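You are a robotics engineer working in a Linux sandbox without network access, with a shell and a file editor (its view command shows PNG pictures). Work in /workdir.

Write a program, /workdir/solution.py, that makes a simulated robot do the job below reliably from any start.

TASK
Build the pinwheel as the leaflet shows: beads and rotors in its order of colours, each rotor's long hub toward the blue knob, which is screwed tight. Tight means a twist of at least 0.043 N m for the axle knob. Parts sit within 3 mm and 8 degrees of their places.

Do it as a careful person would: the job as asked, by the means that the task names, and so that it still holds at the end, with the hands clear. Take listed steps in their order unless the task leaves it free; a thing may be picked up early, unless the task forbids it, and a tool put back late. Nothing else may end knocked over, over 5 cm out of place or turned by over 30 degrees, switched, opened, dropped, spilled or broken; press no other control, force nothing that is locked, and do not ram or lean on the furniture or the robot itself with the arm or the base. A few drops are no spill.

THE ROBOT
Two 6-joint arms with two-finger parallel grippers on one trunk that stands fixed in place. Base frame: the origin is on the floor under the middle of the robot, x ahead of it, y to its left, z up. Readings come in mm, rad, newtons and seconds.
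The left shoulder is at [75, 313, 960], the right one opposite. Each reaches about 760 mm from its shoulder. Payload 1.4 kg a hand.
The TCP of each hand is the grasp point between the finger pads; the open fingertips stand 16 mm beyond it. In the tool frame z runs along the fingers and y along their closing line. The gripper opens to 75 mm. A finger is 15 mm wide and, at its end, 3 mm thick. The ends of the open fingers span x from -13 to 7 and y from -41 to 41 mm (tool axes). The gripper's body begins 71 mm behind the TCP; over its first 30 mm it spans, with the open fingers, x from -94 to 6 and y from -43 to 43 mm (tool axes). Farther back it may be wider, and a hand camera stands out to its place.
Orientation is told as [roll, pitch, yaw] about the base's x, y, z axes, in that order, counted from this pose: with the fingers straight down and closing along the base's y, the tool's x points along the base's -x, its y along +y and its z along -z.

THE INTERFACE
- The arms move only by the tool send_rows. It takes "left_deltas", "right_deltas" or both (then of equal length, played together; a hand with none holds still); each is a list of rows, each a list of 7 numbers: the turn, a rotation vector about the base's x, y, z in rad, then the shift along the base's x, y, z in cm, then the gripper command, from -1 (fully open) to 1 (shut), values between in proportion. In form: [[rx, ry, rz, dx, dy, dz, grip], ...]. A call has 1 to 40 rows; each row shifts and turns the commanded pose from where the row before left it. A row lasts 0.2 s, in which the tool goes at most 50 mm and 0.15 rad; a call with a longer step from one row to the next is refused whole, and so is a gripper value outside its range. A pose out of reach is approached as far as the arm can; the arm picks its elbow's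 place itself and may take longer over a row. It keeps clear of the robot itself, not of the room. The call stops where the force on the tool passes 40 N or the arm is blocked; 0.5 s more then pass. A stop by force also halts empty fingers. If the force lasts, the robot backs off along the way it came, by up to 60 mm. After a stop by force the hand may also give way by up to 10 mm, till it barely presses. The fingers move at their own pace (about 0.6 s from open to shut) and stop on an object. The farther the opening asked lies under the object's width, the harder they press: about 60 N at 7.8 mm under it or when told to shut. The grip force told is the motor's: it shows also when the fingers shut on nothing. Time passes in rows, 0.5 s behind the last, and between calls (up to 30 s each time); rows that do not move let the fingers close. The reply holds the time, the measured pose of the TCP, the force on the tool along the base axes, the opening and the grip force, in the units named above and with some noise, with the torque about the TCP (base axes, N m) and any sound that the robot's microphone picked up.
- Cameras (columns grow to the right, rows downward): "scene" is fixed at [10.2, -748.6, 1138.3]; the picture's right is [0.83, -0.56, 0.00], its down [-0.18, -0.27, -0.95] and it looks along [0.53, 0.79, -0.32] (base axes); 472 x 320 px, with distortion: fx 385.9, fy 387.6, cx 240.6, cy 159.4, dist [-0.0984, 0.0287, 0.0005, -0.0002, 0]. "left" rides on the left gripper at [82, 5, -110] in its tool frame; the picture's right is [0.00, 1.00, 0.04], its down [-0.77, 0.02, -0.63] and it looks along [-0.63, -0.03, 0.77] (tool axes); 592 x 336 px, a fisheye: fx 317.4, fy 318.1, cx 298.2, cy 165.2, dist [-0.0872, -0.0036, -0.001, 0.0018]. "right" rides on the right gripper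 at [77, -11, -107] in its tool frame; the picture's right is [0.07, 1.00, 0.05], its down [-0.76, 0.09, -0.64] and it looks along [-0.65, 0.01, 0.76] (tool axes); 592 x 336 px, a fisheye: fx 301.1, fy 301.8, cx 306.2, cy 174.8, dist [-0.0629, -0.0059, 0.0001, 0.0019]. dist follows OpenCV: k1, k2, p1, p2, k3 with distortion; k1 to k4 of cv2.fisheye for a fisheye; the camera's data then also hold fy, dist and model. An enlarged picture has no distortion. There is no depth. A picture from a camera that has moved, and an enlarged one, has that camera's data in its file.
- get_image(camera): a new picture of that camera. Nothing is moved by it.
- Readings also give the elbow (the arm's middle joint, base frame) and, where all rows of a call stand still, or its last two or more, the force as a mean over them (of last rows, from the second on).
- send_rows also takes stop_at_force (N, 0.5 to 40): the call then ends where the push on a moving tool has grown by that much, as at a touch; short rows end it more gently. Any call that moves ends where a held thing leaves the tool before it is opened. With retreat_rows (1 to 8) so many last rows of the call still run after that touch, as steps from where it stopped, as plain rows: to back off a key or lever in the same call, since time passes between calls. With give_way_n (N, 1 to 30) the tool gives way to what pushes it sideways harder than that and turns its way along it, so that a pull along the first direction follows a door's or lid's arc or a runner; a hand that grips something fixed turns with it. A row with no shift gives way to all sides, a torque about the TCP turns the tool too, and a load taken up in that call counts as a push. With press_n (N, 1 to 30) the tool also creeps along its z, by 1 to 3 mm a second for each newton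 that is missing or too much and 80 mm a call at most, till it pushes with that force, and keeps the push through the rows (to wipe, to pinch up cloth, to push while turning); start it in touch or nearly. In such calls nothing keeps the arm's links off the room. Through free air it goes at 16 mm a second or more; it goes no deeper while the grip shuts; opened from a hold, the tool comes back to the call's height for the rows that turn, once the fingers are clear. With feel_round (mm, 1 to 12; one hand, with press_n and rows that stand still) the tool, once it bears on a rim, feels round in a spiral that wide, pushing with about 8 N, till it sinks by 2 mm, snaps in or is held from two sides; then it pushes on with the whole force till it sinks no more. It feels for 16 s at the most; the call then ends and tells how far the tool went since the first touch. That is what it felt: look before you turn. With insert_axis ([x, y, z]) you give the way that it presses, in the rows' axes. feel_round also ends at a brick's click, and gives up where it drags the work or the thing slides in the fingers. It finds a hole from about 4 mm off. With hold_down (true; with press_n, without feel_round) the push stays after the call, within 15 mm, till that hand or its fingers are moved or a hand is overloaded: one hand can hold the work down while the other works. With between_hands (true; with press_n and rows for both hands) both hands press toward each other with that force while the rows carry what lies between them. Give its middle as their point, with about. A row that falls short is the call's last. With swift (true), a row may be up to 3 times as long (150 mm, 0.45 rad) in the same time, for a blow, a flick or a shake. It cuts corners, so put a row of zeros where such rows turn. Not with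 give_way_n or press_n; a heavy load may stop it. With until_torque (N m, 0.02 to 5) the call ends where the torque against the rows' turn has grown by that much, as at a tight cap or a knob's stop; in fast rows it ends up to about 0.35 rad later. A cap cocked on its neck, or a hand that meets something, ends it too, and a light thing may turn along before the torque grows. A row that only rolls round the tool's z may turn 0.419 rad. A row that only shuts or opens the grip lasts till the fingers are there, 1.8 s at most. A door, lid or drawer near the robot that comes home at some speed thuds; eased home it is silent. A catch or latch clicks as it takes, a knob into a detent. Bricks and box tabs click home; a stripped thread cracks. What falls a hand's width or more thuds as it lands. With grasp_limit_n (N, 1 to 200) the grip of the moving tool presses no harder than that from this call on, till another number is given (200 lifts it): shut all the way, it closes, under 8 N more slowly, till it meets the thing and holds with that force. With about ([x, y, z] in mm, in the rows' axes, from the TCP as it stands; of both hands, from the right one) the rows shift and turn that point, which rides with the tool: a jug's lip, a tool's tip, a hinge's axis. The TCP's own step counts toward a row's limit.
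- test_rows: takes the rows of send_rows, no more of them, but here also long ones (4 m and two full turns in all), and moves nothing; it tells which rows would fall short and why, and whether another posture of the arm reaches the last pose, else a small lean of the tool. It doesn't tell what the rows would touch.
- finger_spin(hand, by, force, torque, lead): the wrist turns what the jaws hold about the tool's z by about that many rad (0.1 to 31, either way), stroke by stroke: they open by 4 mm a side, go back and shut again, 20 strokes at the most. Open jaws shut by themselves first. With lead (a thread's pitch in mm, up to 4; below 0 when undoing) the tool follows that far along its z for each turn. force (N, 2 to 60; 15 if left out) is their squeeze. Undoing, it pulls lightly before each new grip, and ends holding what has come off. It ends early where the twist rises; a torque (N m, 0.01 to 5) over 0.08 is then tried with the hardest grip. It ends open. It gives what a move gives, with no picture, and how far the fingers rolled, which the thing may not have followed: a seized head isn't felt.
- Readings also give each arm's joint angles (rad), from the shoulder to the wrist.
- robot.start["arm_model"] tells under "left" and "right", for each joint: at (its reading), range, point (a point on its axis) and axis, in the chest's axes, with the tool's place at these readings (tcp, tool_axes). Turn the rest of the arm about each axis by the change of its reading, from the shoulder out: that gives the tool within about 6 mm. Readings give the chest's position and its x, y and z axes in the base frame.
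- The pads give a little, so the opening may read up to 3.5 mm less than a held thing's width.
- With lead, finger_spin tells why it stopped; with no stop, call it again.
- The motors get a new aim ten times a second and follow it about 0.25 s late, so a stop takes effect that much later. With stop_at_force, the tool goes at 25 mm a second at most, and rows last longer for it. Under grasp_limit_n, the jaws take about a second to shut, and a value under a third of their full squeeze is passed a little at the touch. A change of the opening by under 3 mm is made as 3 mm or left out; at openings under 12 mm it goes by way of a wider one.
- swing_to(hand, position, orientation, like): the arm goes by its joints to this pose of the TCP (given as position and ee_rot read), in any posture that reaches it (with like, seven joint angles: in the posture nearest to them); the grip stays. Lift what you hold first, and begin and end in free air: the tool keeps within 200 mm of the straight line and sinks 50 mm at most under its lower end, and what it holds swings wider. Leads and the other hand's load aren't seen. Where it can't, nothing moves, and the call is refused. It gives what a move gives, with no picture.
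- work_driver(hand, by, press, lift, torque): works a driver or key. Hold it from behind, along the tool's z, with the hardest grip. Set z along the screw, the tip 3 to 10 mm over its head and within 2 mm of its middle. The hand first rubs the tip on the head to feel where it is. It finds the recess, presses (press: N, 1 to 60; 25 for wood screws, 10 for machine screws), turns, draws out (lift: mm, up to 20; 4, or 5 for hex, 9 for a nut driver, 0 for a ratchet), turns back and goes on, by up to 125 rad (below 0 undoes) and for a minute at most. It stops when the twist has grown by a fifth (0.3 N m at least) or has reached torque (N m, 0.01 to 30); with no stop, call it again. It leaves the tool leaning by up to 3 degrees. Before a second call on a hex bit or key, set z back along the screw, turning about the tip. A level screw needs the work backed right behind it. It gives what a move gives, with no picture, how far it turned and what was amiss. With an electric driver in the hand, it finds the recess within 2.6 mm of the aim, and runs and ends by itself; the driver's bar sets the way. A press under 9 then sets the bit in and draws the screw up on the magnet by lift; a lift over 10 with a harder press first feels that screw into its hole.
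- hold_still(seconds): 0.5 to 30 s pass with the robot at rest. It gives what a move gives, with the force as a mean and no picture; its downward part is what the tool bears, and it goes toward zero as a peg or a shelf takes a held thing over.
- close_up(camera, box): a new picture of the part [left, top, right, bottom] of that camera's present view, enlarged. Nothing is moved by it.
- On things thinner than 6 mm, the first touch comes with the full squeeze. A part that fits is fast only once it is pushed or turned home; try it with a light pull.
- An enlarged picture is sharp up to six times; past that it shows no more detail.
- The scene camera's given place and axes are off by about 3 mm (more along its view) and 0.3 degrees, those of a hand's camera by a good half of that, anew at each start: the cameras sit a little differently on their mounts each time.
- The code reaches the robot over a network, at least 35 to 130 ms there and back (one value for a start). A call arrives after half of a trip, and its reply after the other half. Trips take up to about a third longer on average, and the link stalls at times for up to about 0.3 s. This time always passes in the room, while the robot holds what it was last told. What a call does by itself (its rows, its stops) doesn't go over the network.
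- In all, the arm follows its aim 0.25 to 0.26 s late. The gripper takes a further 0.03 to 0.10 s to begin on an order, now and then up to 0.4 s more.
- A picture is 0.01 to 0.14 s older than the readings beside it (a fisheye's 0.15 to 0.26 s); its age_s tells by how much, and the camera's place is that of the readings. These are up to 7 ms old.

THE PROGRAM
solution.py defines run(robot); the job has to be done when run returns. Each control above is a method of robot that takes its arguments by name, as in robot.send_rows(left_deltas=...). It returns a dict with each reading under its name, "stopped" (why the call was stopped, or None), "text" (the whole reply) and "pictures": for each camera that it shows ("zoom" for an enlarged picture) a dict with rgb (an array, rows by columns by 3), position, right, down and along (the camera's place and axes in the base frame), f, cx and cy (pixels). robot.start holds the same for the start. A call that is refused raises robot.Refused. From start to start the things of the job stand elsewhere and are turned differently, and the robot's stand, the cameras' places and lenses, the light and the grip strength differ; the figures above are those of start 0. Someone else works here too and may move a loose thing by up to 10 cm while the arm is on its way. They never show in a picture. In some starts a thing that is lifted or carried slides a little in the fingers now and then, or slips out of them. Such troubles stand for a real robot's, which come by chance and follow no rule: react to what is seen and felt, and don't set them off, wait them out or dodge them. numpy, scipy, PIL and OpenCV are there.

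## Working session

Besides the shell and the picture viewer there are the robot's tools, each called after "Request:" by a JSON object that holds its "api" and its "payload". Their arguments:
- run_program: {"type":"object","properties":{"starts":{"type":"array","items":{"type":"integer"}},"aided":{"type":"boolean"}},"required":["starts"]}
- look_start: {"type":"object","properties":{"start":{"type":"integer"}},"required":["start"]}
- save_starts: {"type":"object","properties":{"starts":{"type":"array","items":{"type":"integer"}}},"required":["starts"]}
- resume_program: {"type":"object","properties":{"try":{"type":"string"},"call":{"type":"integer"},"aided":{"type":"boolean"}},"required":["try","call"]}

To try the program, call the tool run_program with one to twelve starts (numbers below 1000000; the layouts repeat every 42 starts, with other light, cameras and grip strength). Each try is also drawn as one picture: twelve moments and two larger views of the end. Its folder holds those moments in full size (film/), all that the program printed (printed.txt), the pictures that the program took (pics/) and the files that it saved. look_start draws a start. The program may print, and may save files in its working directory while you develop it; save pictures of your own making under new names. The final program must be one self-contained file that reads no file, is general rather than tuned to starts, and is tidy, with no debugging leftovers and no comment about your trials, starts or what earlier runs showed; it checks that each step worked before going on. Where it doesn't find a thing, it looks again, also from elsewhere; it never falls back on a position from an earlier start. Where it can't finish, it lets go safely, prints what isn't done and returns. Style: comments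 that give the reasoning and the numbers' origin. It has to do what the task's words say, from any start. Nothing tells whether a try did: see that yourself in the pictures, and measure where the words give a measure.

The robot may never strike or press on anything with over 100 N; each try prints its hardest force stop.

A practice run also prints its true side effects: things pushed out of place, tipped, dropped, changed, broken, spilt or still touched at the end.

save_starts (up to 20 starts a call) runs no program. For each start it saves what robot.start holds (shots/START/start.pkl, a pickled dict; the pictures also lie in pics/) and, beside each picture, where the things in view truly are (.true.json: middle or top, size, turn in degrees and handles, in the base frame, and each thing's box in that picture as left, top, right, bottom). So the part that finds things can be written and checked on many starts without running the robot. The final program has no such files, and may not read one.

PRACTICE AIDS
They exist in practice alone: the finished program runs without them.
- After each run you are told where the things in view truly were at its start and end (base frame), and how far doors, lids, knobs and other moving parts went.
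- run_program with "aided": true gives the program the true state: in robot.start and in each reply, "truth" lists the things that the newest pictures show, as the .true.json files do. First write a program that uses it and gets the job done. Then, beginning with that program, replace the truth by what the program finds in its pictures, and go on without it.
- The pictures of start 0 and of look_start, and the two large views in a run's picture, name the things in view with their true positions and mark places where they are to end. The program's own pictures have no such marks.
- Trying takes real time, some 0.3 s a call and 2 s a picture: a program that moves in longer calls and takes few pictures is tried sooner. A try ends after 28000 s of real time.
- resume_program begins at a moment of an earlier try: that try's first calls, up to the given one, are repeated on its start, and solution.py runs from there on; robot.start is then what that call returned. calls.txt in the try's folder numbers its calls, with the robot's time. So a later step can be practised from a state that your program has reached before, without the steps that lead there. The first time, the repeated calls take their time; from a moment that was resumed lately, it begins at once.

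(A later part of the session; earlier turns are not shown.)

```bash
cd /workdir && cat src/c_fit.py src/d_things.py
```

```text
# ---------------------------------------------------------------- fitting outlines to pictures
#
# An outline is a list of edges. An edge is (pieces, seen, cue): pieces are short runs of five
# points each, seen tells how many of each piece's two faces look at the camera (2: a crease,
# which may be too faint to find), and cue is the way that the colour is expected to change from
# the outside to the inside (ANY: any way). Edges run anticlockwise round their inside.

ALONG = np.linspace(0.1, 0.9, 5)
ANY, DARKER = np.zeros(3), np.array([-1.0, 0, 0])


def line(a, b, n, seen=True, cue=ANY):
    t = ((np.arange(n)[:, None] + ALONG) / n)[..., None]
    return np.asarray(a) * (1 - t) + np.asarray(b) * t, np.broadcast_to(seen, n), cue


class Probe:
    """What one view shows across each piece of an outline, and how the pieces move in it
    when the parameters change (in units of their spread)."""

    def __init__(self, view, outline, x, spread, most):
        def pixels(at):
            edges = outline(at, view)
            return view.project(np.concatenate([e[0] for e in edges])), edges

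        u, edges = pixels(x)
        cue = np.concatenate([np.broadcast_to(e[2], (len(e[0]), 3)) for e in edges])
        run = u[:, -1] - u[:, 0]
        seen = np.concatenate([e[1] for e in edges])
        keep = (seen > 0) & view.inside(u, 3).all(1) & (np.hypot(*run.T) > 0.5)
        keep &= ~view.hidden(np.concatenate([e[0][:, 2] for e in edges]))
        u, cue, self.plain = u[keep], cue[keep], seen[keep] == 1
        self.u, self.normal = u, unit(run[keep]) @ np.array([[0.0, -1.0], [1.0, 0.0]])
        self.slope = np.zeros((len(u), len(x)))
        for i in np.flatnonzero(spread):
            moved = pixels(x + 0.01 * spread * np.eye(len(x))[i])[0][keep]
            self.slope[:, i] = ((moved - u)[:, 2] * self.normal).sum(1) / 0.01
        self.reach = most
        self.strength = np.zeros((len(u), 2 * most + 1))
        self.sharp = self.strength
        if not len(u):
            return
        across = np.arange(-most, most + 1)[:, None]
        rgb = view.sample(u[:, :, None] + across * self.normal[:, None, None]).mean(1)
        change = ndimage.gaussian_filter1d(colour_axes(rgb), 1.0, axis=1, order=1) * [1, 1.5, 1.5]
        size = np.linalg.norm(change, axis=2)
        agree = np.einsum("nwc,nc->nw", change, cue) / (size * np.linalg.norm(cue, axis=1)[:, None] + 1e-9)
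        size = size * np.where(cue.any(1)[:, None], np.clip(4 * agree, 0, 1), 1)
        # Saturating, so that one glaring edge of something else can't outvote many faint true ones.
        self.strength = size / (size + 0.04)
        self.sharp = np.linalg.norm(ndimage.gaussian_filter1d(rgb, 1.0, axis=1, order=1), axis=2)

    def nearest(self, width):
        """For each piece: how far off the best edge near it is (pixels), and its strength."""
        s, n = self.sharp, np.arange(len(self.u))
        offset = np.arange(1 - self.reach, self.reach)
        peak = (s[:, 1:-1] >= s[:, :-2]) & (s[:, 1:-1] > s[:, 2:])
        merit = peak * self.strength[:, 1:-1] * np.exp(-0.5 * (offset / width) ** 2)
        k = merit.argmax(1)
        a, b, c = s[n, k], s[n, k + 1], s[n, k + 2]
        fine = np.clip(0.5 * (c - a) / np.maximum(2 * b - a - c, 1e-6), -0.5, 0.5)
        return offset[k] + fine, (peak * self.strength[:, 1:-1])[n, k]


def search(probes, offset):
    """The change of parameters that lays most pieces on edges: random trials, narrowed round
    the best ones while the edges' blur is taken back."""
    strength = np.concatenate([p.strength for p in probes])
    slope = np.concatenate([p.slope for p in probes])
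    reach, rows = probes[0].reach, np.arange(len(slope))
    random = np.random.default_rng(0)
    # Directions of the parameters, ranked by how many pixels they move the outline.
    _, gain, ways = np.linalg.svd(np.vstack([slope / np.sqrt(len(slope)), 1e-6 * np.eye(slope.shape[1])]),
                                  full_matrices=False)
    best = np.zeros((1, slope.shape[1]))
    blur = max(gain[0] / 4, 1.0)
    step = np.ones(len(gain))
    for blur in np.r_[np.geomspace(blur, 1.0, 6), 1.0]:
        shape = -np.abs(np.arange(-int(2 * blur), int(2 * blur) + 1)) / (4 * blur)
        soft = ndimage.grey_dilation(strength, structure=shape[None], mode="constant")
        trials = best[random.integers(len(best), size=2500)] + (random.normal(size=(2500, len(gain))) * step) @ ways
        trials = np.vstack([best, trials])
        at = np.clip(np.rint(trials @ slope.T).astype(int) + reach, 0, 2 * reach)
        score = soft[rows, at].mean(1) - 0.004 * ((trials + offset) ** 2).sum(1)
        best = trials[np.argsort(-score)[:40]]
        step = np.minimum(0.5, 0.6 * blur / gain)
    return best[0]


class Fit:
    """Fits outline(x, view) to the views, from x = 0 with the given spread per parameter.
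    Gives x, its remaining spread, and the share of the plain pieces that lie on an edge."""

    def __init__(self, outline, spread, views, start=None):
        spread = np.asarray(spread, float)
        d = np.zeros(len(spread)) if start is None else start / np.where(spread > 0, spread, 1)

        def probe(most):
            return [Probe(v, outline, d * spread, spread, most) for v in views]

        self.x, self.spread, self.share, self.shares, self.score = d * spread, spread, 0.0, [0.0] * len(views), 0.0
        self.probes = probe(2)
        slope = np.concatenate([p.slope for p in self.probes])
        self.count = len(slope)
        if self.count < 6:
            return
        if start is None:
            most = int(np.clip(3 * np.linalg.norm(slope, axis=1).max(), 8, 200))
            for _ in range(2):
                d = d + search(probe(most), d)
        for width in (2.5, 1.5, 1.2):
            self.probes = probe(8)
            slope = np.concatenate([p.slope for p in self.probes])
            off, strength = (np.concatenate(a) for a in zip(*[p.nearest(width) for p in self.probes]))
            step = np.zeros(len(d))
            for scale in (2 * width, width, 0.6 * width, 0.5 * width):
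                weight = 8 * strength / (1 + ((off - slope @ step) / scale) ** 2) ** 2
                normal = slope.T @ (slope * weight[:, None]) + np.eye(len(d))
                step = np.linalg.solve(normal, slope.T @ (weight * off) - d)
            d = d + step
        on_edge = (np.abs(off - slope @ step) < 1.2) & (strength > 0.2)
        self.x, self.spread = d * spread, spread * np.sqrt(np.diag(np.linalg.inv(normal)))
        self.on_edge = np.split(on_edge, np.cumsum([len(p.u) for p in self.probes])[:-1])
        self.shares = [hit[p.plain].sum() / max(p.plain.sum(), 6) for hit, p in zip(self.on_edge, self.probes)]
        plain = np.concatenate([p.plain for p in self.probes])
        self.share, self.score = on_edge[plain].sum() / max(plain.sum(), 6), (on_edge * strength).sum() / max(len(on_edge), 1)


# ---------------------------------------------------------------- the things
# Sizes are measured from close-ups, for a kit of scale 1; the kit's real scale comes out of the
# calibration. Each part's origin is the middle of the face that goes on first, with z
# pointing into the part, so every part is fitted by a move along its own -z.

# How a colour differs from its likely surroundings, in the terms of colour_axes.
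CUES = {"green": (0, -1, 0.2), "orange": (0, 1, 0.5), "white": (1, -0.6, -0.6), "yellow": (0, 0, 1),
        "blue": (0, -0.3, -1), "brown": (-1, 1, 0), None: (0, 0, 0)}


# How far the tool may lean in a grip at the table: one way the fingers' heels come down to it,
# the other way the camera.
LEANS = np.array([-32, -26, -20, -14, -7, 0, 10, 20, 28, 35, 41, 46, 49]) * DEG


def lathe(pose, profile, eye, cue=ANY, n=20):
    """The edges of a convex turned body. profile lists (radius, height) from the rim of the
    bore in the bottom round to that in the top; a radius of 0 means no bore."""
    e = pose.inv()(eye)
    r, z = np.transpose(profile)
    out, up = unit(np.c_[np.diff(z), -np.diff(r)]).T
    turn = (np.arange(n)[:, None] + ALONG) * 2 * np.pi / n
    spokes = direction(turn)
    facing = out[:, None] * (spokes[:, 2] @ e - r[:-1, None]) + (up * (e[2] - z[:-1]))[:, None] > 0
    edges = []
    for i in np.flatnonzero(r):
        ring = pose(spokes * r[i] + z[i] * Z)
        if i in (0, len(r) - 1):
            edges.append((ring, facing[-1], DARKER) if i else (ring, facing[0], -DARKER))
        else:
            edges.append((ring, 1 * facing[i] + facing[i - 1], np.outer(1.0 * facing[i] - facing[i - 1], cue)))
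    for i in np.flatnonzero(np.diff(z) > 2):
        graze = (r[i] - up[i] * (e[2] - z[i]) / out[i]) / (np.hypot(e[0], e[1]) + 1e-9)
        for side in (1, -1):
            spoke = direction(heading(e) + side * np.arccos(np.clip(graze, -1, 1)))
            edges.append(line(pose(spoke * r[i] + z[i] * Z), pose(spoke * r[i + 1] + z[i + 1] * Z),
                              int(2.2 * np.sqrt(z[i + 1] - z[i])), abs(graze) < 1, side * np.array(cue)))
    return edges


def cuboid(pose, half, height, rounding, eye, cue=ANY, across=5, up=5):
    """The edges of an upright square prism, half as wide as given."""
    h, low, high = half - rounding, rounding, height - rounding
    edges = []
    for k in range(4):
        side = pose @ Pose(rot(Z, k * np.pi / 2))
        e = side.inv()(eye)
        for a, b, n, next_face in (((h, h, high), (h, -h, high), across, Z), ((h, -h, low), (h, h, low), across, -Z),
                                   ((h, h, low), (h, h, high), up, Y)):
            facing, beyond = (e - a) @ X > 0, (e - a) @ next_face > 0
            way = 1.0 * facing - beyond
            out = rounding * unit(way * np.cross(np.subtract(b, a), e - a) if way else X + next_face)
            edges.append(line(side(a + out), side(b + out), n, 1 * facing + beyond, way * np.array(cue)))
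    return edges


def ring(radius, height, n=24, turn=0.0):
    return direction(turn + np.arange(n) * 2 * np.pi / n) * radius + height * Z


def border(half_x, half_y, height, off, nx, ny):
    """Points just inside a rectangle's sides, and their partners just outside."""
    x, y = (np.linspace(off - half, half - off, n) for half, n in ((half_x, nx), (half_y, ny)))
    on = np.vstack([np.outer(x, X) + half_y * Y, np.outer(y, Y) + half_x * X])
    out = np.repeat([Y, X], [nx, ny], 0) * off
    return [np.vstack([p, -p]) + height * Z for p in (on - out, on + out)]


class Thing:
    scale = 1.0     # of the whole kit
    sides = 36      # as good as round
    squeeze = 30    # N
    stroke = 0.0    # how far the hand must be able to turn it in its place
    colour = None
    turns, spans = (0.0,), (None,)  # the turns about the upright and the sizes in which it is looked for
    raised = 3.0    # how far over the table it is looked for: parts lie on it or in a tray
    swell = 0.0     # by what share blur and shine may change its width in a picture
    # How far it may be off its believed pose, in its own axes: where it lies, and in the fingers.
    lying_spread, held_spread = (2.5, 2.5, 0.7, 0.005, 0.005, 0), (3, 3, 3, 0.03, 0.03, 0)
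    sights = -0.1, 0.6  # from where its fitting is best watched: sines of the angle over the host's mouth

    def __init__(self, pose, colour=None):
        self.pose = pose
        self.colour = colour or self.colour
        self.cue = np.array(CUES[self.colour], float)

    def __str__(self):
        return f"{self.colour or 'wooden'} {type(self).__name__.lower()}"

    width = property(lambda self: 2 * self.radius * self.scale)

    def spins(self):
        """The turns about its z after which it fits its place as before."""
        return Pose(rot(Z, np.arange(self.sides) * 2 * np.pi / self.sides))

    def alike(self, pose):
        """The poses that mean the same as this one where it lies."""
        return pose @ self.spins()

    def resting(self):
        """Its pose when it lies ready on the origin."""
        return Pose()

    def lies(self):
        """The poses in which it may be found there, the likeliest first."""
        return [self.resting()]

    def points(self, pose=None):
        return (pose or self.pose)(np.vstack(self.bodies()) * self.scale)

    def focus(self):
        """What a close-up of it has to take in."""
        return self.pose(self.bodies()[0] * self.scale)

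    def solids(self, pose=None):
        return [hull((pose or self.pose)(body * self.scale)) for body in self.bodies()]

    def fit(self, views, spread, wobble=0.0, pivot=Pose()):
        """The fit of its outline, from its believed pose; the spread is about the pivot, in its own
        frame. Each view may be off sideways by wobble. The new pose, and how far the outline lies
        off it in each view, are kept in the fit."""
        def pose(x):
            return self.pose @ pivot.nudged(x) @ pivot.inv()

        def shift(x, view):
            return view.pose.R[:, :2] @ x[7 + 2 * views.index(view):][:2]

        def outline(x, view):
            return self.edges(pose(x).shifted(shift(x, view)) @ Pose(np.diag(1 + x[6] * (X + Y))), view.pose.p)

        fit = Fit(outline, [*spread, self.swell] + [wobble] * 2 * len(views), views)
        fit.pose, fit.shifts = pose(fit.x), [shift(fit.x, view) for view in views]
        return fit

    def grips(self):
        """Poses of the tool in its frame, and what speaks against each. The fingers come from its
        top, leaning about their closing line, and end grip_height over its bottom."""
        x = 5 * np.sin(LEANS)
        height = self.grip_height + (6 - abs(x)) * abs(np.sin(LEANS))
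        grips = Pose(rot(Y, np.pi - LEANS), np.outer(height, Z)) @ Pose(p=-np.outer(x, X) - 16 * Z)
        return grips, LEANS ** 2


class Turned(Thing):
    swell = 0.012

    def __init_subclass__(cls):
        cls.radius, cls.height = np.max(cls.profile, 0)

    def edges(self, pose, eye):
        """A white side in the shade may be darker than what is behind it."""
        return lathe(pose, np.array(self.profile) * self.scale, eye, ANY if self.colour == "white" else self.cue)

    def bodies(self):
        return [drum(self.radius, 0, self.height)]

    def marks(self):
        return [(ring(0.7 * self.radius, 0.75 * self.height), ring(self.radius + 5, 0.75 * self.height), self.cue)]


class Bead(Turned):
    profile = (8.78, 0), (12.55, 0), (16.4, 6.15), (16.4, 22.8), (12.55, 28.95), (8.78, 28.95)
    grip_height = 7.0


class Spacer(Turned):
    colour = "yellow"
    profile = (3.28, 0), (6.9, 0), (7.7, 0.8), (7.7, 8.05), (6.9, 8.85), (3.28, 8.85)
    grip_height, sights = 1.2, (-0.6, -0.05)

    def marks(self):
        """Yellower, but not redder as orange is."""
        return [(inner, outer, (0, -0.7, 1)) for inner, outer, _ in super().marks()]


class Knob(Turned):
    colour, stroke = "blue", 90 * DEG
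    profile = (2.5, 0), (11.9, 0), (12.57, 1.1), (12.57, 12.3), (11.9, 13.4), (0, 13.4)
    grip_height, sights = 2.5, (-0.6, -0.05)


class Rotor(Turned):
    profile = (3.28, 0), (8.9, 0), (9.65, 0.75), (9.65, 24.4), (8.9, 25.15), (3.28, 25.15)
    grip_height = 13.5      # just over the blades' roots
    sights = -0.75, -0.33   # from the side, the blades hide the hub's end
    span, spans = 67.0, (38.0, 52.5, 67.0)      # radius over the blades; the largest until it is measured
    turns = np.arange(0, 60, 5) * DEG
    lying_spread = 2.5, 2.5, 1, 0.04, 0.04, 0   # a blade may lie on a rim

    def edges(self, pose, eye):
        """The near end of the hub. Blades of the same colour lie behind it and hide the rest."""
        k = self.scale
        if dot(eye - pose.p, pose.z) > 0:
            pose = pose @ Pose(rot(X, np.pi), self.height * k * Z)
        return lathe(pose, np.array(self.profile) * k, eye)[:3]

    def bodies(self):
        return [drum(self.radius, 0, self.height), drum(self.span, 0, 13)]

    def marks(self):
        """Each of the six blades against the gap at its side and the ground beyond its tip."""
        inner = [ring(r * self.span * self.scale, 7, 6) for r in (0.5, 0.8, 0.88)]
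        outer = [ring(r * self.span * self.scale, 7, 6, turn * DEG) for r, turn in ((0.8, 30), (1.15, 0), (1.08, 0))]
        return [(np.vstack(inner), np.vstack(outer), self.cue)]


class Stick(Thing):
    sides, squeeze = 4, 60
    radius, height, swell = 5.75, 183.25, 0.02
    lying_spread, held_spread = (2, 2, 2.5, 0.015, 0.02, 0.01), (3, 3, 3, 0.03, 0.03, 0.02)
    standing_spread, sights = (1, 1, 0.7, 0.012, 0.012, 0.015), (0.25, 0.8)
    turns = np.arange(0, 180, 2.5) * DEG

    def marks(self):
        return [(*border(self.height * self.scale / 2, self.radius, 16, 3.5, 14, 4), (1, -1, 0))]

    def alike(self, pose):
        """With its x side up, and either end as its bottom."""
        pose = (pose @ self.spins())[(pose @ self.spins()).x[:, 2].argmax()]
        return pose @ Pose(rot(X, [0, np.pi]), [0 * Z, self.height * self.scale * Z])

    def resting(self):
        return Pose(rot(Y, -np.pi / 2), np.array([self.height / 2, 0, self.radius]) * self.scale)

    def mouth(self, pose=None):
        return (pose or self.pose) @ Pose(p=self.height * self.scale * Z)

    def edges(self, pose, eye):
        return cuboid(pose, self.radius * self.scale, self.height * self.scale, 0.7, eye, across=3, up=30)

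    def bodies(self):
        return [corners((-self.radius, -self.radius, 0), (self.radius, self.radius, self.height))]

    def grips(self):
        """Across its x side, with the camera toward either end; the fingers stop short of its far side."""
        lean, end, height = (a.ravel() for a in np.meshgrid(LEANS, (0, np.pi), (55, 85, 115, 150)))
        across = Pose(rot(Y, np.pi / 2) @ rot(Z, end), np.outer(height, Z) + np.outer(6 * abs(np.sin(lean)) - 5.3, X))
        return across @ Pose(rot(Y, np.pi - lean)) @ Pose(p=-16 * Z), lean ** 2 + abs(height - 85) / 100


class Block(Thing):
    """The axle block; its axle runs along x."""
    sides, squeeze, colour = 1, 60, "brown"
    radius, height = 12.57, 28.95
    axle_height, axle_end, grip_height = 18.6, 115.5, 7.0
    lying_spread, held_spread = (2.5, 2.5, 0.7, 0.005, 0.015, 0.02), (3, 3, 3, 0.03, 0.03, 0.02)
    standing_spread = 2.5, 2, 0.7, 0.01, 0.015, 0.015
    shaft = (0, -102.9), (2.85, -102.9), (2.85, -10.5), (2.35, -9), (0, -9)
    thread = (0, -9), (2.35, -9), (2.35, -1.2), (1.3, 0), (0, 0)
    turns = np.arange(0, 360, 3) * DEG

    def marks(self):
        """The cube's top may glare, but then the steel still stands out from the tray's wood."""
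        axle = np.repeat(np.outer(np.linspace(20, 105, 10), X), 2, 0) + 20 * Z
        return [(*border(self.radius, self.radius, 26, 5, 4, 4), (-1, 2, 0)), (axle, axle + np.outer([7, -7] * 10, Y), (0, -0.5, -1))]

    def resting(self):
        """Off its fork it tips over the cube's edge until the axle's end is down."""
        edge = Pose(p=self.radius * self.scale * X)
        return edge @ Pose(rot(Y, 8.7 * DEG)) @ edge.inv()

    def lies(self):
        return [Pose(), self.resting()]

    def focus(self):
        return self.points()

    def mouth(self, pose=None):
        return (pose or self.pose) @ Pose(rot(Y, np.pi / 2), np.array([self.axle_end, 0, self.axle_height]) * self.scale)

    def edges(self, pose, eye):
        k, tip = self.scale, self.mouth(pose)
        return (cuboid(pose, self.radius * k, self.height * k, 0.3, eye, self.cue)
                + lathe(tip, np.array(self.shaft) * k, eye, n=6)[-2:] + lathe(tip, np.array(self.thread) * k, eye, n=10)[2:])

    def bodies(self):
        return [corners((-self.radius, -self.radius, 0), (self.radius, self.radius, self.height)),
                corners((0, -2.9, self.axle_height - 2.9), (self.axle_end, 2.9, self.axle_height + 2.9))]

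    def grips(self):
        """By the two sides that run along the axle."""
        grips, costs = super().grips()
        twice = np.tile(np.arange(len(costs)), 2)
        return Pose(rot(Z, np.repeat([0, np.pi], len(costs)))) @ grips[twice], costs[twice]


class Foot(Thing):
    """Its origin is the mouth of its hole."""
    sides, colour = 4, "brown"
    radius, height, wood, hole = 53.0, 30.85, 24.7, 6.55
    standing_spread = 2, 2, 0.3, 0.002, 0.002, 0.02
    turns = np.arange(0, 90, 10) * DEG

    def resting(self):
        return Pose(p=self.height * self.scale * Z)

    def marks(self):
        """Redder and darker, but not yellower, than what is round it."""
        return [(*border(self.radius, self.radius, 20, 20, 6, 6), (-0.2, 1, -0.5))]

    def mouth(self, pose=None):
        return pose or self.pose

    def edges(self, pose, eye):
        w, h, a = np.array([self.radius, self.wood, self.hole]) * self.scale
        edges = []
        for k in range(4):
            side = pose @ Pose(rot(Z, k * np.pi / 2))
            e = side.inv()(eye)
            edges += [line(side([w, -w, 0]), side([w, w, 0]), 12, True, ANY if e[0] > w else (-0.3, 1, 0)),
                      line(side([w, w, -h]), side([w, w, 0]), 3, e[0] > w or e[1] > w),
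                      line(side([w, -w, -h]), side([w, w, -h]), 4, e[0] > w + 30, (0, 1, 0)),
                      line(side([a, -a, 0]), side([a, a, 0]), 2, e[0] > 0, DARKER)]
        return edges

    def bodies(self):
        return [corners((-self.radius, -self.radius, -self.height), (self.radius, self.radius, 0))]


class Tray(Thing):
    """Its origin is on the table. It isn't part of the kit, and has its own size."""
    scale, raised, swell = 1.0, 0.0, 0.03
    height, floor, wall = 15.0, 5.0, 6.5
    span, spans = 140.0, range(116, 170, 8)     # half its width
    lying_spread, turns = (4, 4, 1, 0, 0, 0.025), np.arange(-45, 45, 3) * DEG

    def marks(self):
        return [(*border(self.span, self.span, self.height, 10, 10, 10), (0, 0.5, 1))]

    def edges(self, pose, eye):
        """Fits settle 1.5 mm inside the rim's outer face."""
        return cuboid(pose, self.span - 1.5, self.height, 0.5, eye, (0, 0.5, 1), across=20, up=1)

    def holds(self, points):
        return np.abs(self.pose.inv()(points)[..., :2]).max(-1) < self.span

    def bodies(self):
        rim = corners((self.span - self.wall, -self.span, 0), (self.span, self.span, self.height))
        return [rim @ rot(Z, k * np.pi / 2) for k in range(4)]


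class StickTray(Tray):
    def bodies(self):
        """It also has a fork for the axle and two rests for the stick."""
        rests = (-0.15, -0.2, 10, 20), (0.48, -0.7, 15, 12), (-0.46, -0.7, 15, 12)
        return super().bodies() + [corners((-4, -half, 0), (4, half, top)) + self.span * (x * X + y * Y) for x, y, half, top in rests]


class Leaflet(Thing):
    """Its origin is on the table, under the middle of its lower edge. It leans back along x."""
    scale, raised, colour = 1.0, 0.0, "white"
    lying_spread, turns = (5, 5, 1.5, 0.003, 0.005, 0.04), np.arange(-40, 41, 2) * DEG
    sheet = Pose(rot(Z, -np.pi / 2) @ rot(X, 60 * DEG), 5 * Z)  # x to the reader's right, y up the page
    beads = (50, 211), (50, 227), (50, 243)     # in step 3, from the bottom up
    rotors = (-11, 174), (90, 174), (191, 174)  # the parts lists of steps 6, 7 and 8

    def on_sheet(self, places, pose=Pose()):
        return (pose @ self.sheet)(np.c_[places, np.zeros(len(places))])

    def marks(self):
        """Drawings of the foot and the knob, against the blank paper beside them."""
        spots = {21: ((40, 20), (64, 85)), 38: ((-60, -80), (-60, -90)), 70: ((138, 117), (164, 186)), 85: ((-11, -45), (-11, 12)),
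                 107: ((-58, -80), (-38, -15), (43, 20), (63, 85))}
        return [(*(self.on_sheet([(x, y) for x in xs]) for xs in zip(*pairs)), DARKER) for y, pairs in spots.items()]

    def edges(self, pose, eye):
        ends = self.on_sheet([(-210.4, 0), (210.4, 0), (210.4, 300.4), (-210.4, 300.4)], pose)
        return [line(a, b, 30) for a, b in zip(ends, np.roll(ends, -1, 0))]

    def bodies(self):
        return [np.vstack([corners((0, -211, 0), (194, 211, 5)), corners((148, -211, 265), (155, 211, 266))])]
```

```bash
cd /workdir && cat src/e_arm.py src/f_room.py
```

```text
# ---------------------------------------------------------------- an arm
# Link lengths and joint ranges are those of robot.start["arm_model"]. The joints here are the
# turn of the base, three pitches, and the wrist's swing and roll, counted alike for both arms.

LOW = np.array([-2.5, -1.535, 0.3, -1.535, -1.535, -2.059])
HIGH = np.array([2.5, 2.059, 3.054, 1.535, 1.535, 2.059])
SHOULDER, UPPER_ARM, FOREARM, KNUCKLE = (20, 0, 40.9), (0, 0, 264), (245, 0, 60), (74, 0, 0)
TOOL = Pose(rot(Y, np.pi / 2), (166.2, 0, -44.1))   # in the frame of the roll joint

# Measured with the cameras, per joint: how far a link bends under its load (rad per N m), the
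# play of the gears, and how far friction keeps the motor behind its aim (rad).
SAG = np.array([0, 0.55, 1.1, 4.5, 14, 0]) / 1000
PLAY = np.array([2.6, 1, 0, 0.7, 1.3, 1]) / 1000
LAG = np.array([0.7, 3.5, 3.5, 14, 11, 11]) / 1000
STIFFNESS = np.array([400, 350, 500, 10.5, 10.5, 10.5])     # N m per rad between aim and motor, from the force readings

# The finger on the +y side, from its pad outwards, as measured with the other hand's camera.
FINGER = np.array([(6.5, 0, 16), (-6, 0, 16), (6.5, 3, 16), (-6, 3, 16), (6.5, 22, -49), (6.5, 0, -66), (6.5, 22, -66),
                   (-75, 0, -52), (-75, 22, -52), (-92, 0, -66), (-92, 22, -66)])


def links(q):
    """Frames of the upper arm, forearm, knuckle and tool, from the arm's base."""
    q = np.asarray(q, float)
    upper = Pose(rot(Z, q[..., 0])) @ Pose(rot(Y, q[..., 1]), SHOULDER)
    fore = upper @ Pose(rot(Y, q[..., 2] - np.pi / 2), UPPER_ARM)
    knuckle = fore @ Pose(rot(Y, q[..., 3]), FOREARM)
    return upper, fore, knuckle, knuckle @ Pose(rot(Z, q[..., 4]) @ rot(X, q[..., 5]), KNUCKLE) @ TOOL


def joints_for(tool):
    """The inverse of links, with the elbow up; out of reach, the elbow comes out straight."""
    wrist = tool @ TOOL.inv()
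    yaw = heading(wrist.p)
    wrist = Pose(rot(Z, -yaw)) @ wrist
    pitch = np.arctan2(-wrist.x[..., 2], wrist.x[..., 0])
    r = wrist.p[..., 0] - SHOULDER[0] - KNUCKLE[0] * np.cos(pitch)
    z = wrist.p[..., 2] - SHOULDER[2] + KNUCKLE[0] * np.sin(pitch)
    a, b = norm(UPPER_ARM), norm(FOREARM)
    bend = np.arccos(np.clip((r * r + z * z - a * a - b * b) / (2 * a * b), -1, 1))
    shoulder = np.arctan2(r, z) - np.arctan2(b * np.sin(bend), a + b * np.cos(bend))
    elbow = bend + np.arctan2(FOREARM[2], FOREARM[0])
    return np.stack([yaw, shoulder, elbow, wrap(pitch - shoulder - elbow + np.pi / 2),
                     np.arcsin(np.clip(wrist.x[..., 1], -1, 1)), np.arctan2(-wrist.z[..., 1], wrist.y[..., 1])], -1)


def sag(q):
    """How far the arm's own weight bends each joint; masses (kg) are estimates for such an arm."""
    upper, fore, knuckle, tool = links(q)
    wrist = knuckle(KNUCKLE)
    masses = (1.47, (upper.p + fore.p) / 2), (0.98, (fore.p + knuckle.p) / 2), (0.87, knuckle((64, 0, 0))), \
        (0.6, tool((-44, 0, -85)))
    axes = (upper.p, upper.y), (fore.p, upper.y), (knuckle.p, upper.y), (wrist, knuckle.z)
    load = np.zeros(np.shape(q))
    for j, (point, axis) in enumerate(axes):
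        load[..., j + 1] = sum(dot(np.cross(at - point, -9.81e-3 * mass * Z), axis) for mass, at in masses[j:])
    return SAG * load


def rod(a, b, radius, n):
    return np.c_[np.linspace(a, b, n), np.linspace(*np.broadcast_to(radius, 2), n)]


class Arm:
    """One arm. Poses and joints are true ones, as far as the calibration knows them, unless
    they are called read or aimed: those are in the robot's own, uncorrected terms."""

    def __init__(self, robot, side):
        start, model = robot.start, robot.start["arm_model"][side]
        chest = Pose(np.transpose(start["chest axes"]), start["chest position"])
        self.robot, self.side = robot, side
        self.stand = Pose(p=chest(model["point"][0]))
        self.outward = np.sign(self.stand.p[1])
        self.rest = np.array([0, 0, 1.5, 1.3, 0, 0])    # hand high over the table's edge
        self.lens = View(start["pictures"][side])
        tool = chest @ Pose(rot(rotvec(np.transpose(model["tool_axes"]))), model["tcp"])
        self.told_mount = tool.inv() @ self.lens.told
        self.read = self.aim = joints_for(self.stand.inv() @ tool)
        self.slack = np.zeros(6)    # on which side of its play each gear lies, -1 to 1
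        self.bias = np.zeros(6)     # what the motors lack on top of LAG
        self.load = np.zeros(6)     # the joints' torques in a push, N m
        self.opening = self.width = start[side + "_gripper_width"]
        self.held = self.grasp = None   # the thing in the fingers, and its pose in the tool's frame
        self.set_errors(np.zeros(17))

    def set_errors(self, errors):
        self.base = self.stand.nudged(errors[:6])
        self.mount = self.told_mount.nudged(errors[6:12])
        self.offset = np.r_[0, errors[12:]]

    def true(self, read, slack):
        return read + self.offset + sag(read) - PLAY * slack

    def tool(self, q):
        return self.base @ links(q)[3]

    def joints(self, tool):
        return joints_for(self.base.inv() @ tool)

    def levers(self, q, point):
        """How a point of the tool's frame moves with each joint, mm per rad."""
        moved = self.tool(q + 1e-4 * np.eye(7, 6, -1))(point)
        return (moved[1:] - moved[0]) / 1e-4

    def leeway(self, q):
        """How far the joint nearest to an end of its range is from it."""
        return np.minimum(q - self.offset - LOW, HIGH - q + self.offset).min(-1)

    q = property(lambda self: self.true(self.read, self.slack) - SAG * self.load)
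    pose = property(lambda self: self.tool(self.q))

    # ------------------------------------------------------------ its body

    def balls(self, q, width, load=None):
        """Balls (x, y, z, radius) that cover the arm; load is points that ride with the tool."""
        upper, fore, knuckle, tool = (self.base @ link for link in links(q))
        finger = np.vstack([rod((4.5, 1.7, 14), (-5, 1.7, 14), 2, 4), rod((3.5, 2.7, 7), (-10, 2.7, 7), 3, 4),
                            rod((2, 4.5, -3), (-17, 4.5, -3), 5, 3), rod((0, 7, -18), (-29, 7, -18), 8, 3),
                            rod((-2, 11, -36), (-44, 11, -36), 12, 3), rod((-4, 14, -60), (-82, 14, -60), 15, 5)])
        finger[:, 1] += width / 2
        plate = np.c_[corners((-76, -36, -80), (-12, 36, -80))[::2], np.full(4, 22)]
        plate = np.vstack([plate, rod((-80, 0, -80), (-8, 0, -80), 17, 2)])
        hand = np.vstack([finger, finger * [1, -1, 1, 1], plate, rod((-44, 0, -102), (-44, 0, -170), (42, 36), 3),
                          rod((0, 0, -118), self.mount.p - 8 * self.mount.z, (12, 20), 5)]
                         + ([] if load is None else [np.c_[load, np.zeros(len(load))]]))
        parts = ((tool, hand), (knuckle, np.array([(0, 0, 0, 48), (40, 0, 45, 38), (74, 0, 60, 42)])),
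                 (fore, np.vstack([(0, 0, 0, 55), rod((50, 0, 58), (200, 0, 60), 40, 4)])),
                 (upper, rod((0, 0, 150), (0, 0, 210), 45, 2)))
        return np.concatenate([frame(b[:, :3]) for frame, b in parts], -2), np.concatenate([b[:, 3] for _, b in parts])

    def screens(self, tool):
        """The fingers and the hand, as solids that block a view."""
        finger = FINGER + Y * self.width / 2
        bodies = finger, finger * [1, -1, 1], corners((-94, -45, -85), (6, 45, -66)), drum(30, -190, -85) - 44 * X
        return [hull(tool(body)) for body in bodies]

    # ------------------------------------------------------------ moving

    def take(self, reply):
        tool = Pose(Rotation.from_euler("xyz", reply[self.side + "_ee_rot"]).as_matrix() @ rot(Y, np.pi),
                    reply[self.side + "_position"])
        read = joints_for(self.stand.inv() @ tool)
        self.slack = np.clip(self.slack + (read - self.read) / 0.004, -1, 1)
        self.read, self.width = read, reply[self.side + "_gripper_width"]
        self.moment = np.array(reply[self.side + "_moment"])
        if self.held:
            self.held.pose = self.pose @ self.grasp

    def send(self, aims, **options):
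        """One row for each set of aimed joints. Tells why the robot stopped, if it did."""
        poses = links(np.vstack([self.aim, np.clip(aims, LOW, HIGH)]))[3]
        poses.p = poses.p.round(1)  # the robot rounds each shift so, and the errors would add up
        steps = poses[:-1].step_to(poses[1:])
        rows = np.c_[steps[:, 3:], steps[:, :3] / 10, np.full(len(steps), np.clip(1 - self.opening / 37.5, -1, 1))]
        for i in range(0, len(rows), 40):
            reply = self.robot.send_rows(**{self.side + "_deltas": rows[i:i + 40].tolist()}, **options)
            self.take(reply)
            stopped = reply["stopped"] or ("it fell short" if "out of reach" in reply["text"] else None)
            # After either the robot aims at where it is.
            self.aim = self.read if stopped else np.clip(aims[:i + 40][-1], LOW, HIGH)
            if self.held and self.width < self.held.width - 7:
                thing, self.held = self.held, None
                raise Lost(f"the {thing} slipped out of the fingers")
            if stopped:
                return stopped

    def follow(self, path, pace=1.0, free=True, **options):
        """Along a path of joints, eased in and out, at that share of the top speed. Each motor is
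        aimed ahead by its friction; free moves tell how well that worked."""
        path = np.vstack([self.q, path])
        path = np.vstack([np.linspace(a, b, 12, endpoint=False) for a, b in zip(path, path[1:])] + [path[-1]])
        tool = links(path)[3]
        steps = tool[:-1].step_to(tool[1:])
        rows = np.max([norm(steps[:, :3]) / 36, norm(steps[:, 3:]) / 0.1, np.abs(np.diff(path, axis=0)).max(1) / 0.1], 0)
        time = np.r_[0, np.cumsum(rows + 1e-9)] / pace
        speed = np.r_[0.3, 0.7, np.ones(int(time[-1]) - 1), 0.7, 0.3] if time[-1] > 2 else np.ones(int(time[-1]) + 1)
        at = np.r_[0, np.cumsum(speed)] / speed.sum() * time[-1]
        path = np.transpose([np.interp(at, time, joint) for joint in path.T])
        wanted = path - self.offset - sag(path - self.offset)
        aims, way, slack = [], np.zeros(6), self.slack
        for before, after in zip(wanted, wanted[1:]):
            way = np.clip(way + (after - before) / 0.002, -1, 1)
            slack = np.clip(slack + (after - before) / (0.004 - PLAY), -1, 1)
            aims.append(after + PLAY * slack + LAG * way + self.bias)
        self.load = np.zeros(6)
        stopped = self.send(self.eased(aims), **options)
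        if free and not stopped:
            self.bias += 0.3 * np.clip(wanted[-1] + PLAY * slack - self.read, -0.02, 0.02)
        return stopped

    def eased(self, aims):
        """After a hard push the aim lies far from the arm; this leads back to it in short rows."""
        n = int(np.abs(aims[0] - self.aim).sum() / 0.08)
        return np.vstack([np.linspace(self.aim, aims[0], n + 2)[1:-1], aims])

    def slide(self, tool, pace=0.3, free=True, **options):
        """In a straight line to this pose."""
        pose = self.pose
        return self.follow(self.joints(pose.stepped(np.outer(np.arange(1, 7) / 6, pose.step_to(tool)))), pace, free, **options)

    def nudge(self, point, to, pace=0.2, free=True, **options):
        """Takes a point of the tool's frame to a place by the three big joints alone: the wrist's
        joints stick and slip, so they are best left standing in fine work."""
        q = self.q
        for _ in range(3):
            q[:3] += np.linalg.solve(self.levers(q, point)[:3].T, to - self.tool(q)(point))
        return self.follow(q, pace, free, **options)

    def creep(self, point, shifts):
        """Like nudge, but by a row for each shift from the present aim, so that the friction stays
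        taken up as it is."""
        steps = np.linalg.solve(self.levers(self.q, point)[:3].T, shifts.T).T
        return self.send(self.aim + np.c_[steps, 0 * steps])

    def settle(self, tool, point=(0, 0, 0), within=1.0, turn=1.2 * DEG):
        for _ in range(6):
            if norm(self.pose.step_to(tool)[3:]) > turn:
                self.slide(tool)
                turn *= 1.3
            elif norm(self.pose(point) - tool(point)) > within:
                self.nudge(point, tool(point))
            else:
                break

    def lean(self, tool, point, force):
        """Aims each motor beyond this pose by what it takes to put that force on the point. Just
        aiming deeper would fold the soft wrist instead."""
        q = self.joints(tool)
        self.load = self.levers(q, point) @ force / 1000
        bend = self.load / STIFFNESS
        aim = q - (self.q - self.read) + bend + LAG * np.tanh(bend / LAG) + self.bias
        return self.send(np.linspace(self.aim, aim, int(np.abs(aim - self.aim).sum() / 0.04) + 3)[1:])

    def grip(self, opening, **options):
        self.opening = opening
        self.send([self.aim], **options)

    # ------------------------------------------------------------ its camera

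    def picture(self, around=None, margin=6):
        """The whole view, or a close-up that takes in the given points."""
        time.sleep(0.4)     # pictures are up to 0.26 s old, and must show the arm at rest
        if around is None:
            view = View(self.robot.get_image(camera=self.side)["pictures"][self.side])
        else:
            u = self.lens.project(around, self.pose @ self.mount)
            # Close-ups are square, and six times is as sharp as they get.
            half = np.clip(np.ptp(u, axis=0).max() / 2 + margin, self.lens.size[0] / 12, self.lens.size[1] / 2)
            middle = np.clip((u.min(0) + u.max(0)) / 2, half, self.lens.size - half)
            box = np.rint(np.r_[middle - half, middle + half]).astype(int).tolist()
            view = View(self.robot.close_up(camera=self.side, box=box)["pictures"]["zoom"])
        view.arm, view.slack = self, self.slack
        view.read = joints_for(self.stand.inv() @ view.told @ self.told_mount.inv())
        self.place(view)
        return view

    def place(self, view):
        tool = self.tool(self.true(view.read, view.slack))
        view.pose, view.screens = tool @ self.mount, self.screens(tool)


# ---------------------------------------------------------------- keeping clear

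class Room:
    """The two arms and all that is known to stand round them."""

    def __init__(self, robot):
        self.left, self.right = self.arms = Arm(robot, "left"), Arm(robot, "right")
        self.unknown = []   # space in which things may be that we don't know of
        self.table = 0.0    # its height
        self.things = []

    def other(self, arm):
        return self.left if arm is self.right else self.right

    def frame(self):
        """The robot's own beam, mast and shoulders, as the cameras show them."""
        middle = (self.left.stand.p + self.right.stand.p) / 2
        return ([hull(middle + corners((-160, -450, -900), (102, 450, -62))), hull(middle + corners((-190, -60, -70), (-72, 60, 800)))]
                + [hull(arm.base(drum(55, -65, 80))) for arm in self.arms])

    def all(self, kind):
        return [thing for thing in self.things if isinstance(thing, kind)]

    def floor(self, points):
        """The height of the table or tray under the points."""
        return self.table + Tray.floor * np.any([tray.holds(points) for tray in self.all(Tray)], 0)

    def layer(self, height):
        """The table and all that is up to so high over it, as a solid."""
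        return hull(corners((150, -2000, -50), (2000, 2000, self.table + height)))

    def elbow_room(self, arm):
        """How far from the robot's middle its side is surely free of walls. The table reaches at
        least 580 mm to either side of the foot, and a little beyond whatever lies on it."""
        return max((arm.outward * t.pose.p[1] + (580 if isinstance(t, Foot) else 90) for t in self.things), default=600)

    def solids(self, without=()):
        walls = [hull(corners((-900, self.elbow_room(arm), 0), (2000, 2000, 2000)) * [1, arm.outward, 1]) for arm in self.arms]
        # The table is put a little low, so that fingertips right over it still count as clear.
        return self.frame() + walls + [self.layer(-7)] + [s for t in self.things if t not in without for s in t.solids()]

    def gauge(self, arm, without=(), width=None):
        """A function that tells how clear the arm is at given joints. With a width, it is for
        close work with the fingers that far apart; without, it is for travel as things are now,
        and also minds the load, the other arm and the space kept free for the unknown."""
        travel, other = width is None, self.other(arm)
        solids = Solids(self.solids((arm.held, *without)) + (self.unknown if travel else []))
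        theirs, their_radii = other.balls(other.q, other.width)
        load = outline_points(arm.held, arm.grasp) if travel and arm.held else None

        def clearance(q):
            balls, radii = arm.balls(q, arm.width if travel else width, load)
            gap = solids.distance(balls)
            if travel:
                apart = in_chunks(lambda some: (cdist(some, theirs) - their_radii).min(1), 2000, balls.reshape(-1, 3))
                gap = np.minimum(gap, apart.reshape(gap.shape))
            return (gap - radii).min(-1)
        return clearance

    def route(self, arm, goal, margin):
        """Joints to pass on the way to the goal: straight, or by one or two postures drawn at
        random. Near ends that lie in tight places the margin is let down to what those have."""
        clearance, start = self.gauge(arm), arm.q
        ends = np.array([start, goal])
        at_ends, end_places = clearance(ends), arm.tool(ends).p

        def clear(a, b):
            a, b = np.broadcast_arrays(a, b)
            left = np.arange(len(a))
            for shares in ([0.5], [0.1, 0.25, 0.75, 0.9], np.linspace(0.01, 0.99, int(norm(b - a).max() / 0.04) + 2)):
                if len(left):
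                    q = (a[left, None] + np.reshape(shares, (-1, 1)) * (b - a)[left, None]).reshape(-1, 6)
                    need = (np.minimum(0.7 * at_ends, at_ends - 2) + 0.1 * norm(arm.tool(q).p[:, None] - end_places)).min(1)
                    left = left[(clearance(q) > np.minimum(need, 0.8 * margin)).reshape(len(left), -1).all(1)]
                    left = left if len(shares) == 1 else left[:30]
            return left

        if len(clear([start], [goal])):
            return [goal]
        for wide in (0.2, 0.4, 0.7, 0.3, 0.7):
            vias = start + np.clip(RANDOM.uniform(-0.3, 1.3, (400, 1)), 0, 1) * (goal - start)
            vias += wide * RANDOM.normal([0, -0.6, -0.4, 0, 0, 0], [0.6, 0.7, 0.7, 1, 0.7, 0.7], vias.shape)
            vias = vias[(clearance(vias) > margin) & (arm.leeway(vias) > 0.05)]
            vias = vias[np.argsort(norm(vias - start) + norm(vias - goal))]
            if not len(vias):
                continue
            out, back = vias[clear(start, vias)], vias[clear(vias, goal)]
            pairs = sorted(itertools.product(out, back), key=lambda two: norm(np.diff([start, *two, goal], axis=0)).sum())
            good = clear(*np.swapaxes(pairs, 0, 1)) if pairs else []
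            if len(good):
                return [*pairs[good[0]], goal]
        raise NoWay(f"no clear way for the {arm.side} arm")

    def go(self, arm, goal, margin=20):
        if np.abs(goal - arm.q).max() < 0.03:
            return
        stopped = arm.follow(self.route(arm, goal, margin), 0.8 if arm.held else 1.0)
        if stopped:
            raise Trouble(f"the {arm.side} arm was stopped: {stopped}")

    def rest(self):
        """The arm that is nearer to its rest goes first, and so makes way for the other."""
        for arm in sorted(self.arms, key=lambda arm: abs(arm.q[0] - arm.rest[0])):
            self.go(arm, arm.rest)

    def make_way(self, arm):
        self.go(self.other(arm), self.other(arm).rest)

    def go_to_first(self, arm, goals, margin=20):
        """To the first of a few goals that there is a way to; tells which, or None."""
        for i, goal in enumerate(goals[:4]):
            try:
                self.go(arm, goal, margin)
                return i
            except NoWay:
                continue

    def viewpoints(self, arm, points, ways, distances, without=()):
        """Joints at which the arm's camera sees all the points from those ways and distances,
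        with the indices of the ways that they belong to."""
        n, middle = len(ways), (points.min(0) + points.max(0)) / 2
        # The fingers fill the lower half of the picture, so the points go into the upper one.
        spot = unit(np.c_[RANDOM.uniform(-0.45, 0.45, n), RANDOM.uniform(-0.4, 0.05, n), np.ones(n)])
        camera = Pose(rot(ways, RANDOM.uniform(-np.pi, np.pi, n)) @ turn_onto(spot, -ways), middle + ways * distances[:, None])
        q = arm.joints(camera @ arm.mount.inv())
        i = np.flatnonzero((arm.leeway(q) > 0.06) & (q[:, 2] > 55 * DEG))
        seen = camera[i].inv()(points)
        good = arm.lens.inside(arm.lens.project(seen, Pose()), 12).all(1)
        good &= ~Solids(arm.screens(arm.mount.inv())).hide(np.zeros(3), seen).any(1)
        i = i[good]
        other = self.other(arm)
        i = i[~Solids(self.solids(without) + other.screens(other.pose)).hide(camera.p[i, None], points).any(1)]
        return q[i], i

    def look_from(self, arm, points, way, cone, distance, without=(), margin=20):
        """Takes the camera to where it sees the points from about this way and distance. It strays
        by up to three times the cone's angle, and goes farther off, where it has to."""
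        n = 8000
        stray, farther = 3 * RANDOM.uniform(size=n) ** 1.5, RANDOM.uniform(size=n) ** 2
        ways = turned(rot(unit(np.cross(way, RANDOM.normal(size=(n, 3)))), cone * stray), unit(way))
        q, i = self.viewpoints(arm, points, ways, distance * (1 + 1.5 * farther), without)
        q = q[np.argsort(0.6 * norm(q - arm.q) + stray[i] ** 2 + 3 * farther[i])[:600]]
        if not len(q) or self.go_to_first(arm, q[self.gauge(arm)(q) > margin], margin) is None:
            raise NoWay(f"no place from which the {arm.side} camera has a view")

    def picture(self, arm, around=None, without=(), margin=6):
        view, other = arm.picture(around, margin), self.other(arm)
        view.screens += other.screens(other.pose) + [s for t in self.things if t not in without for s in t.solids()]
        return view


def outline_points(thing, pose):
    """A thing's corners, and points between them on its long sides."""
    points = thing.points(Pose())
    middle = points.mean(0)
    shares = np.linspace(1, 0, int(norm(points - middle).max() / 15) + 1, endpoint=False)
    return pose(np.vstack([middle + share * (points - middle) for share in shares]))
```

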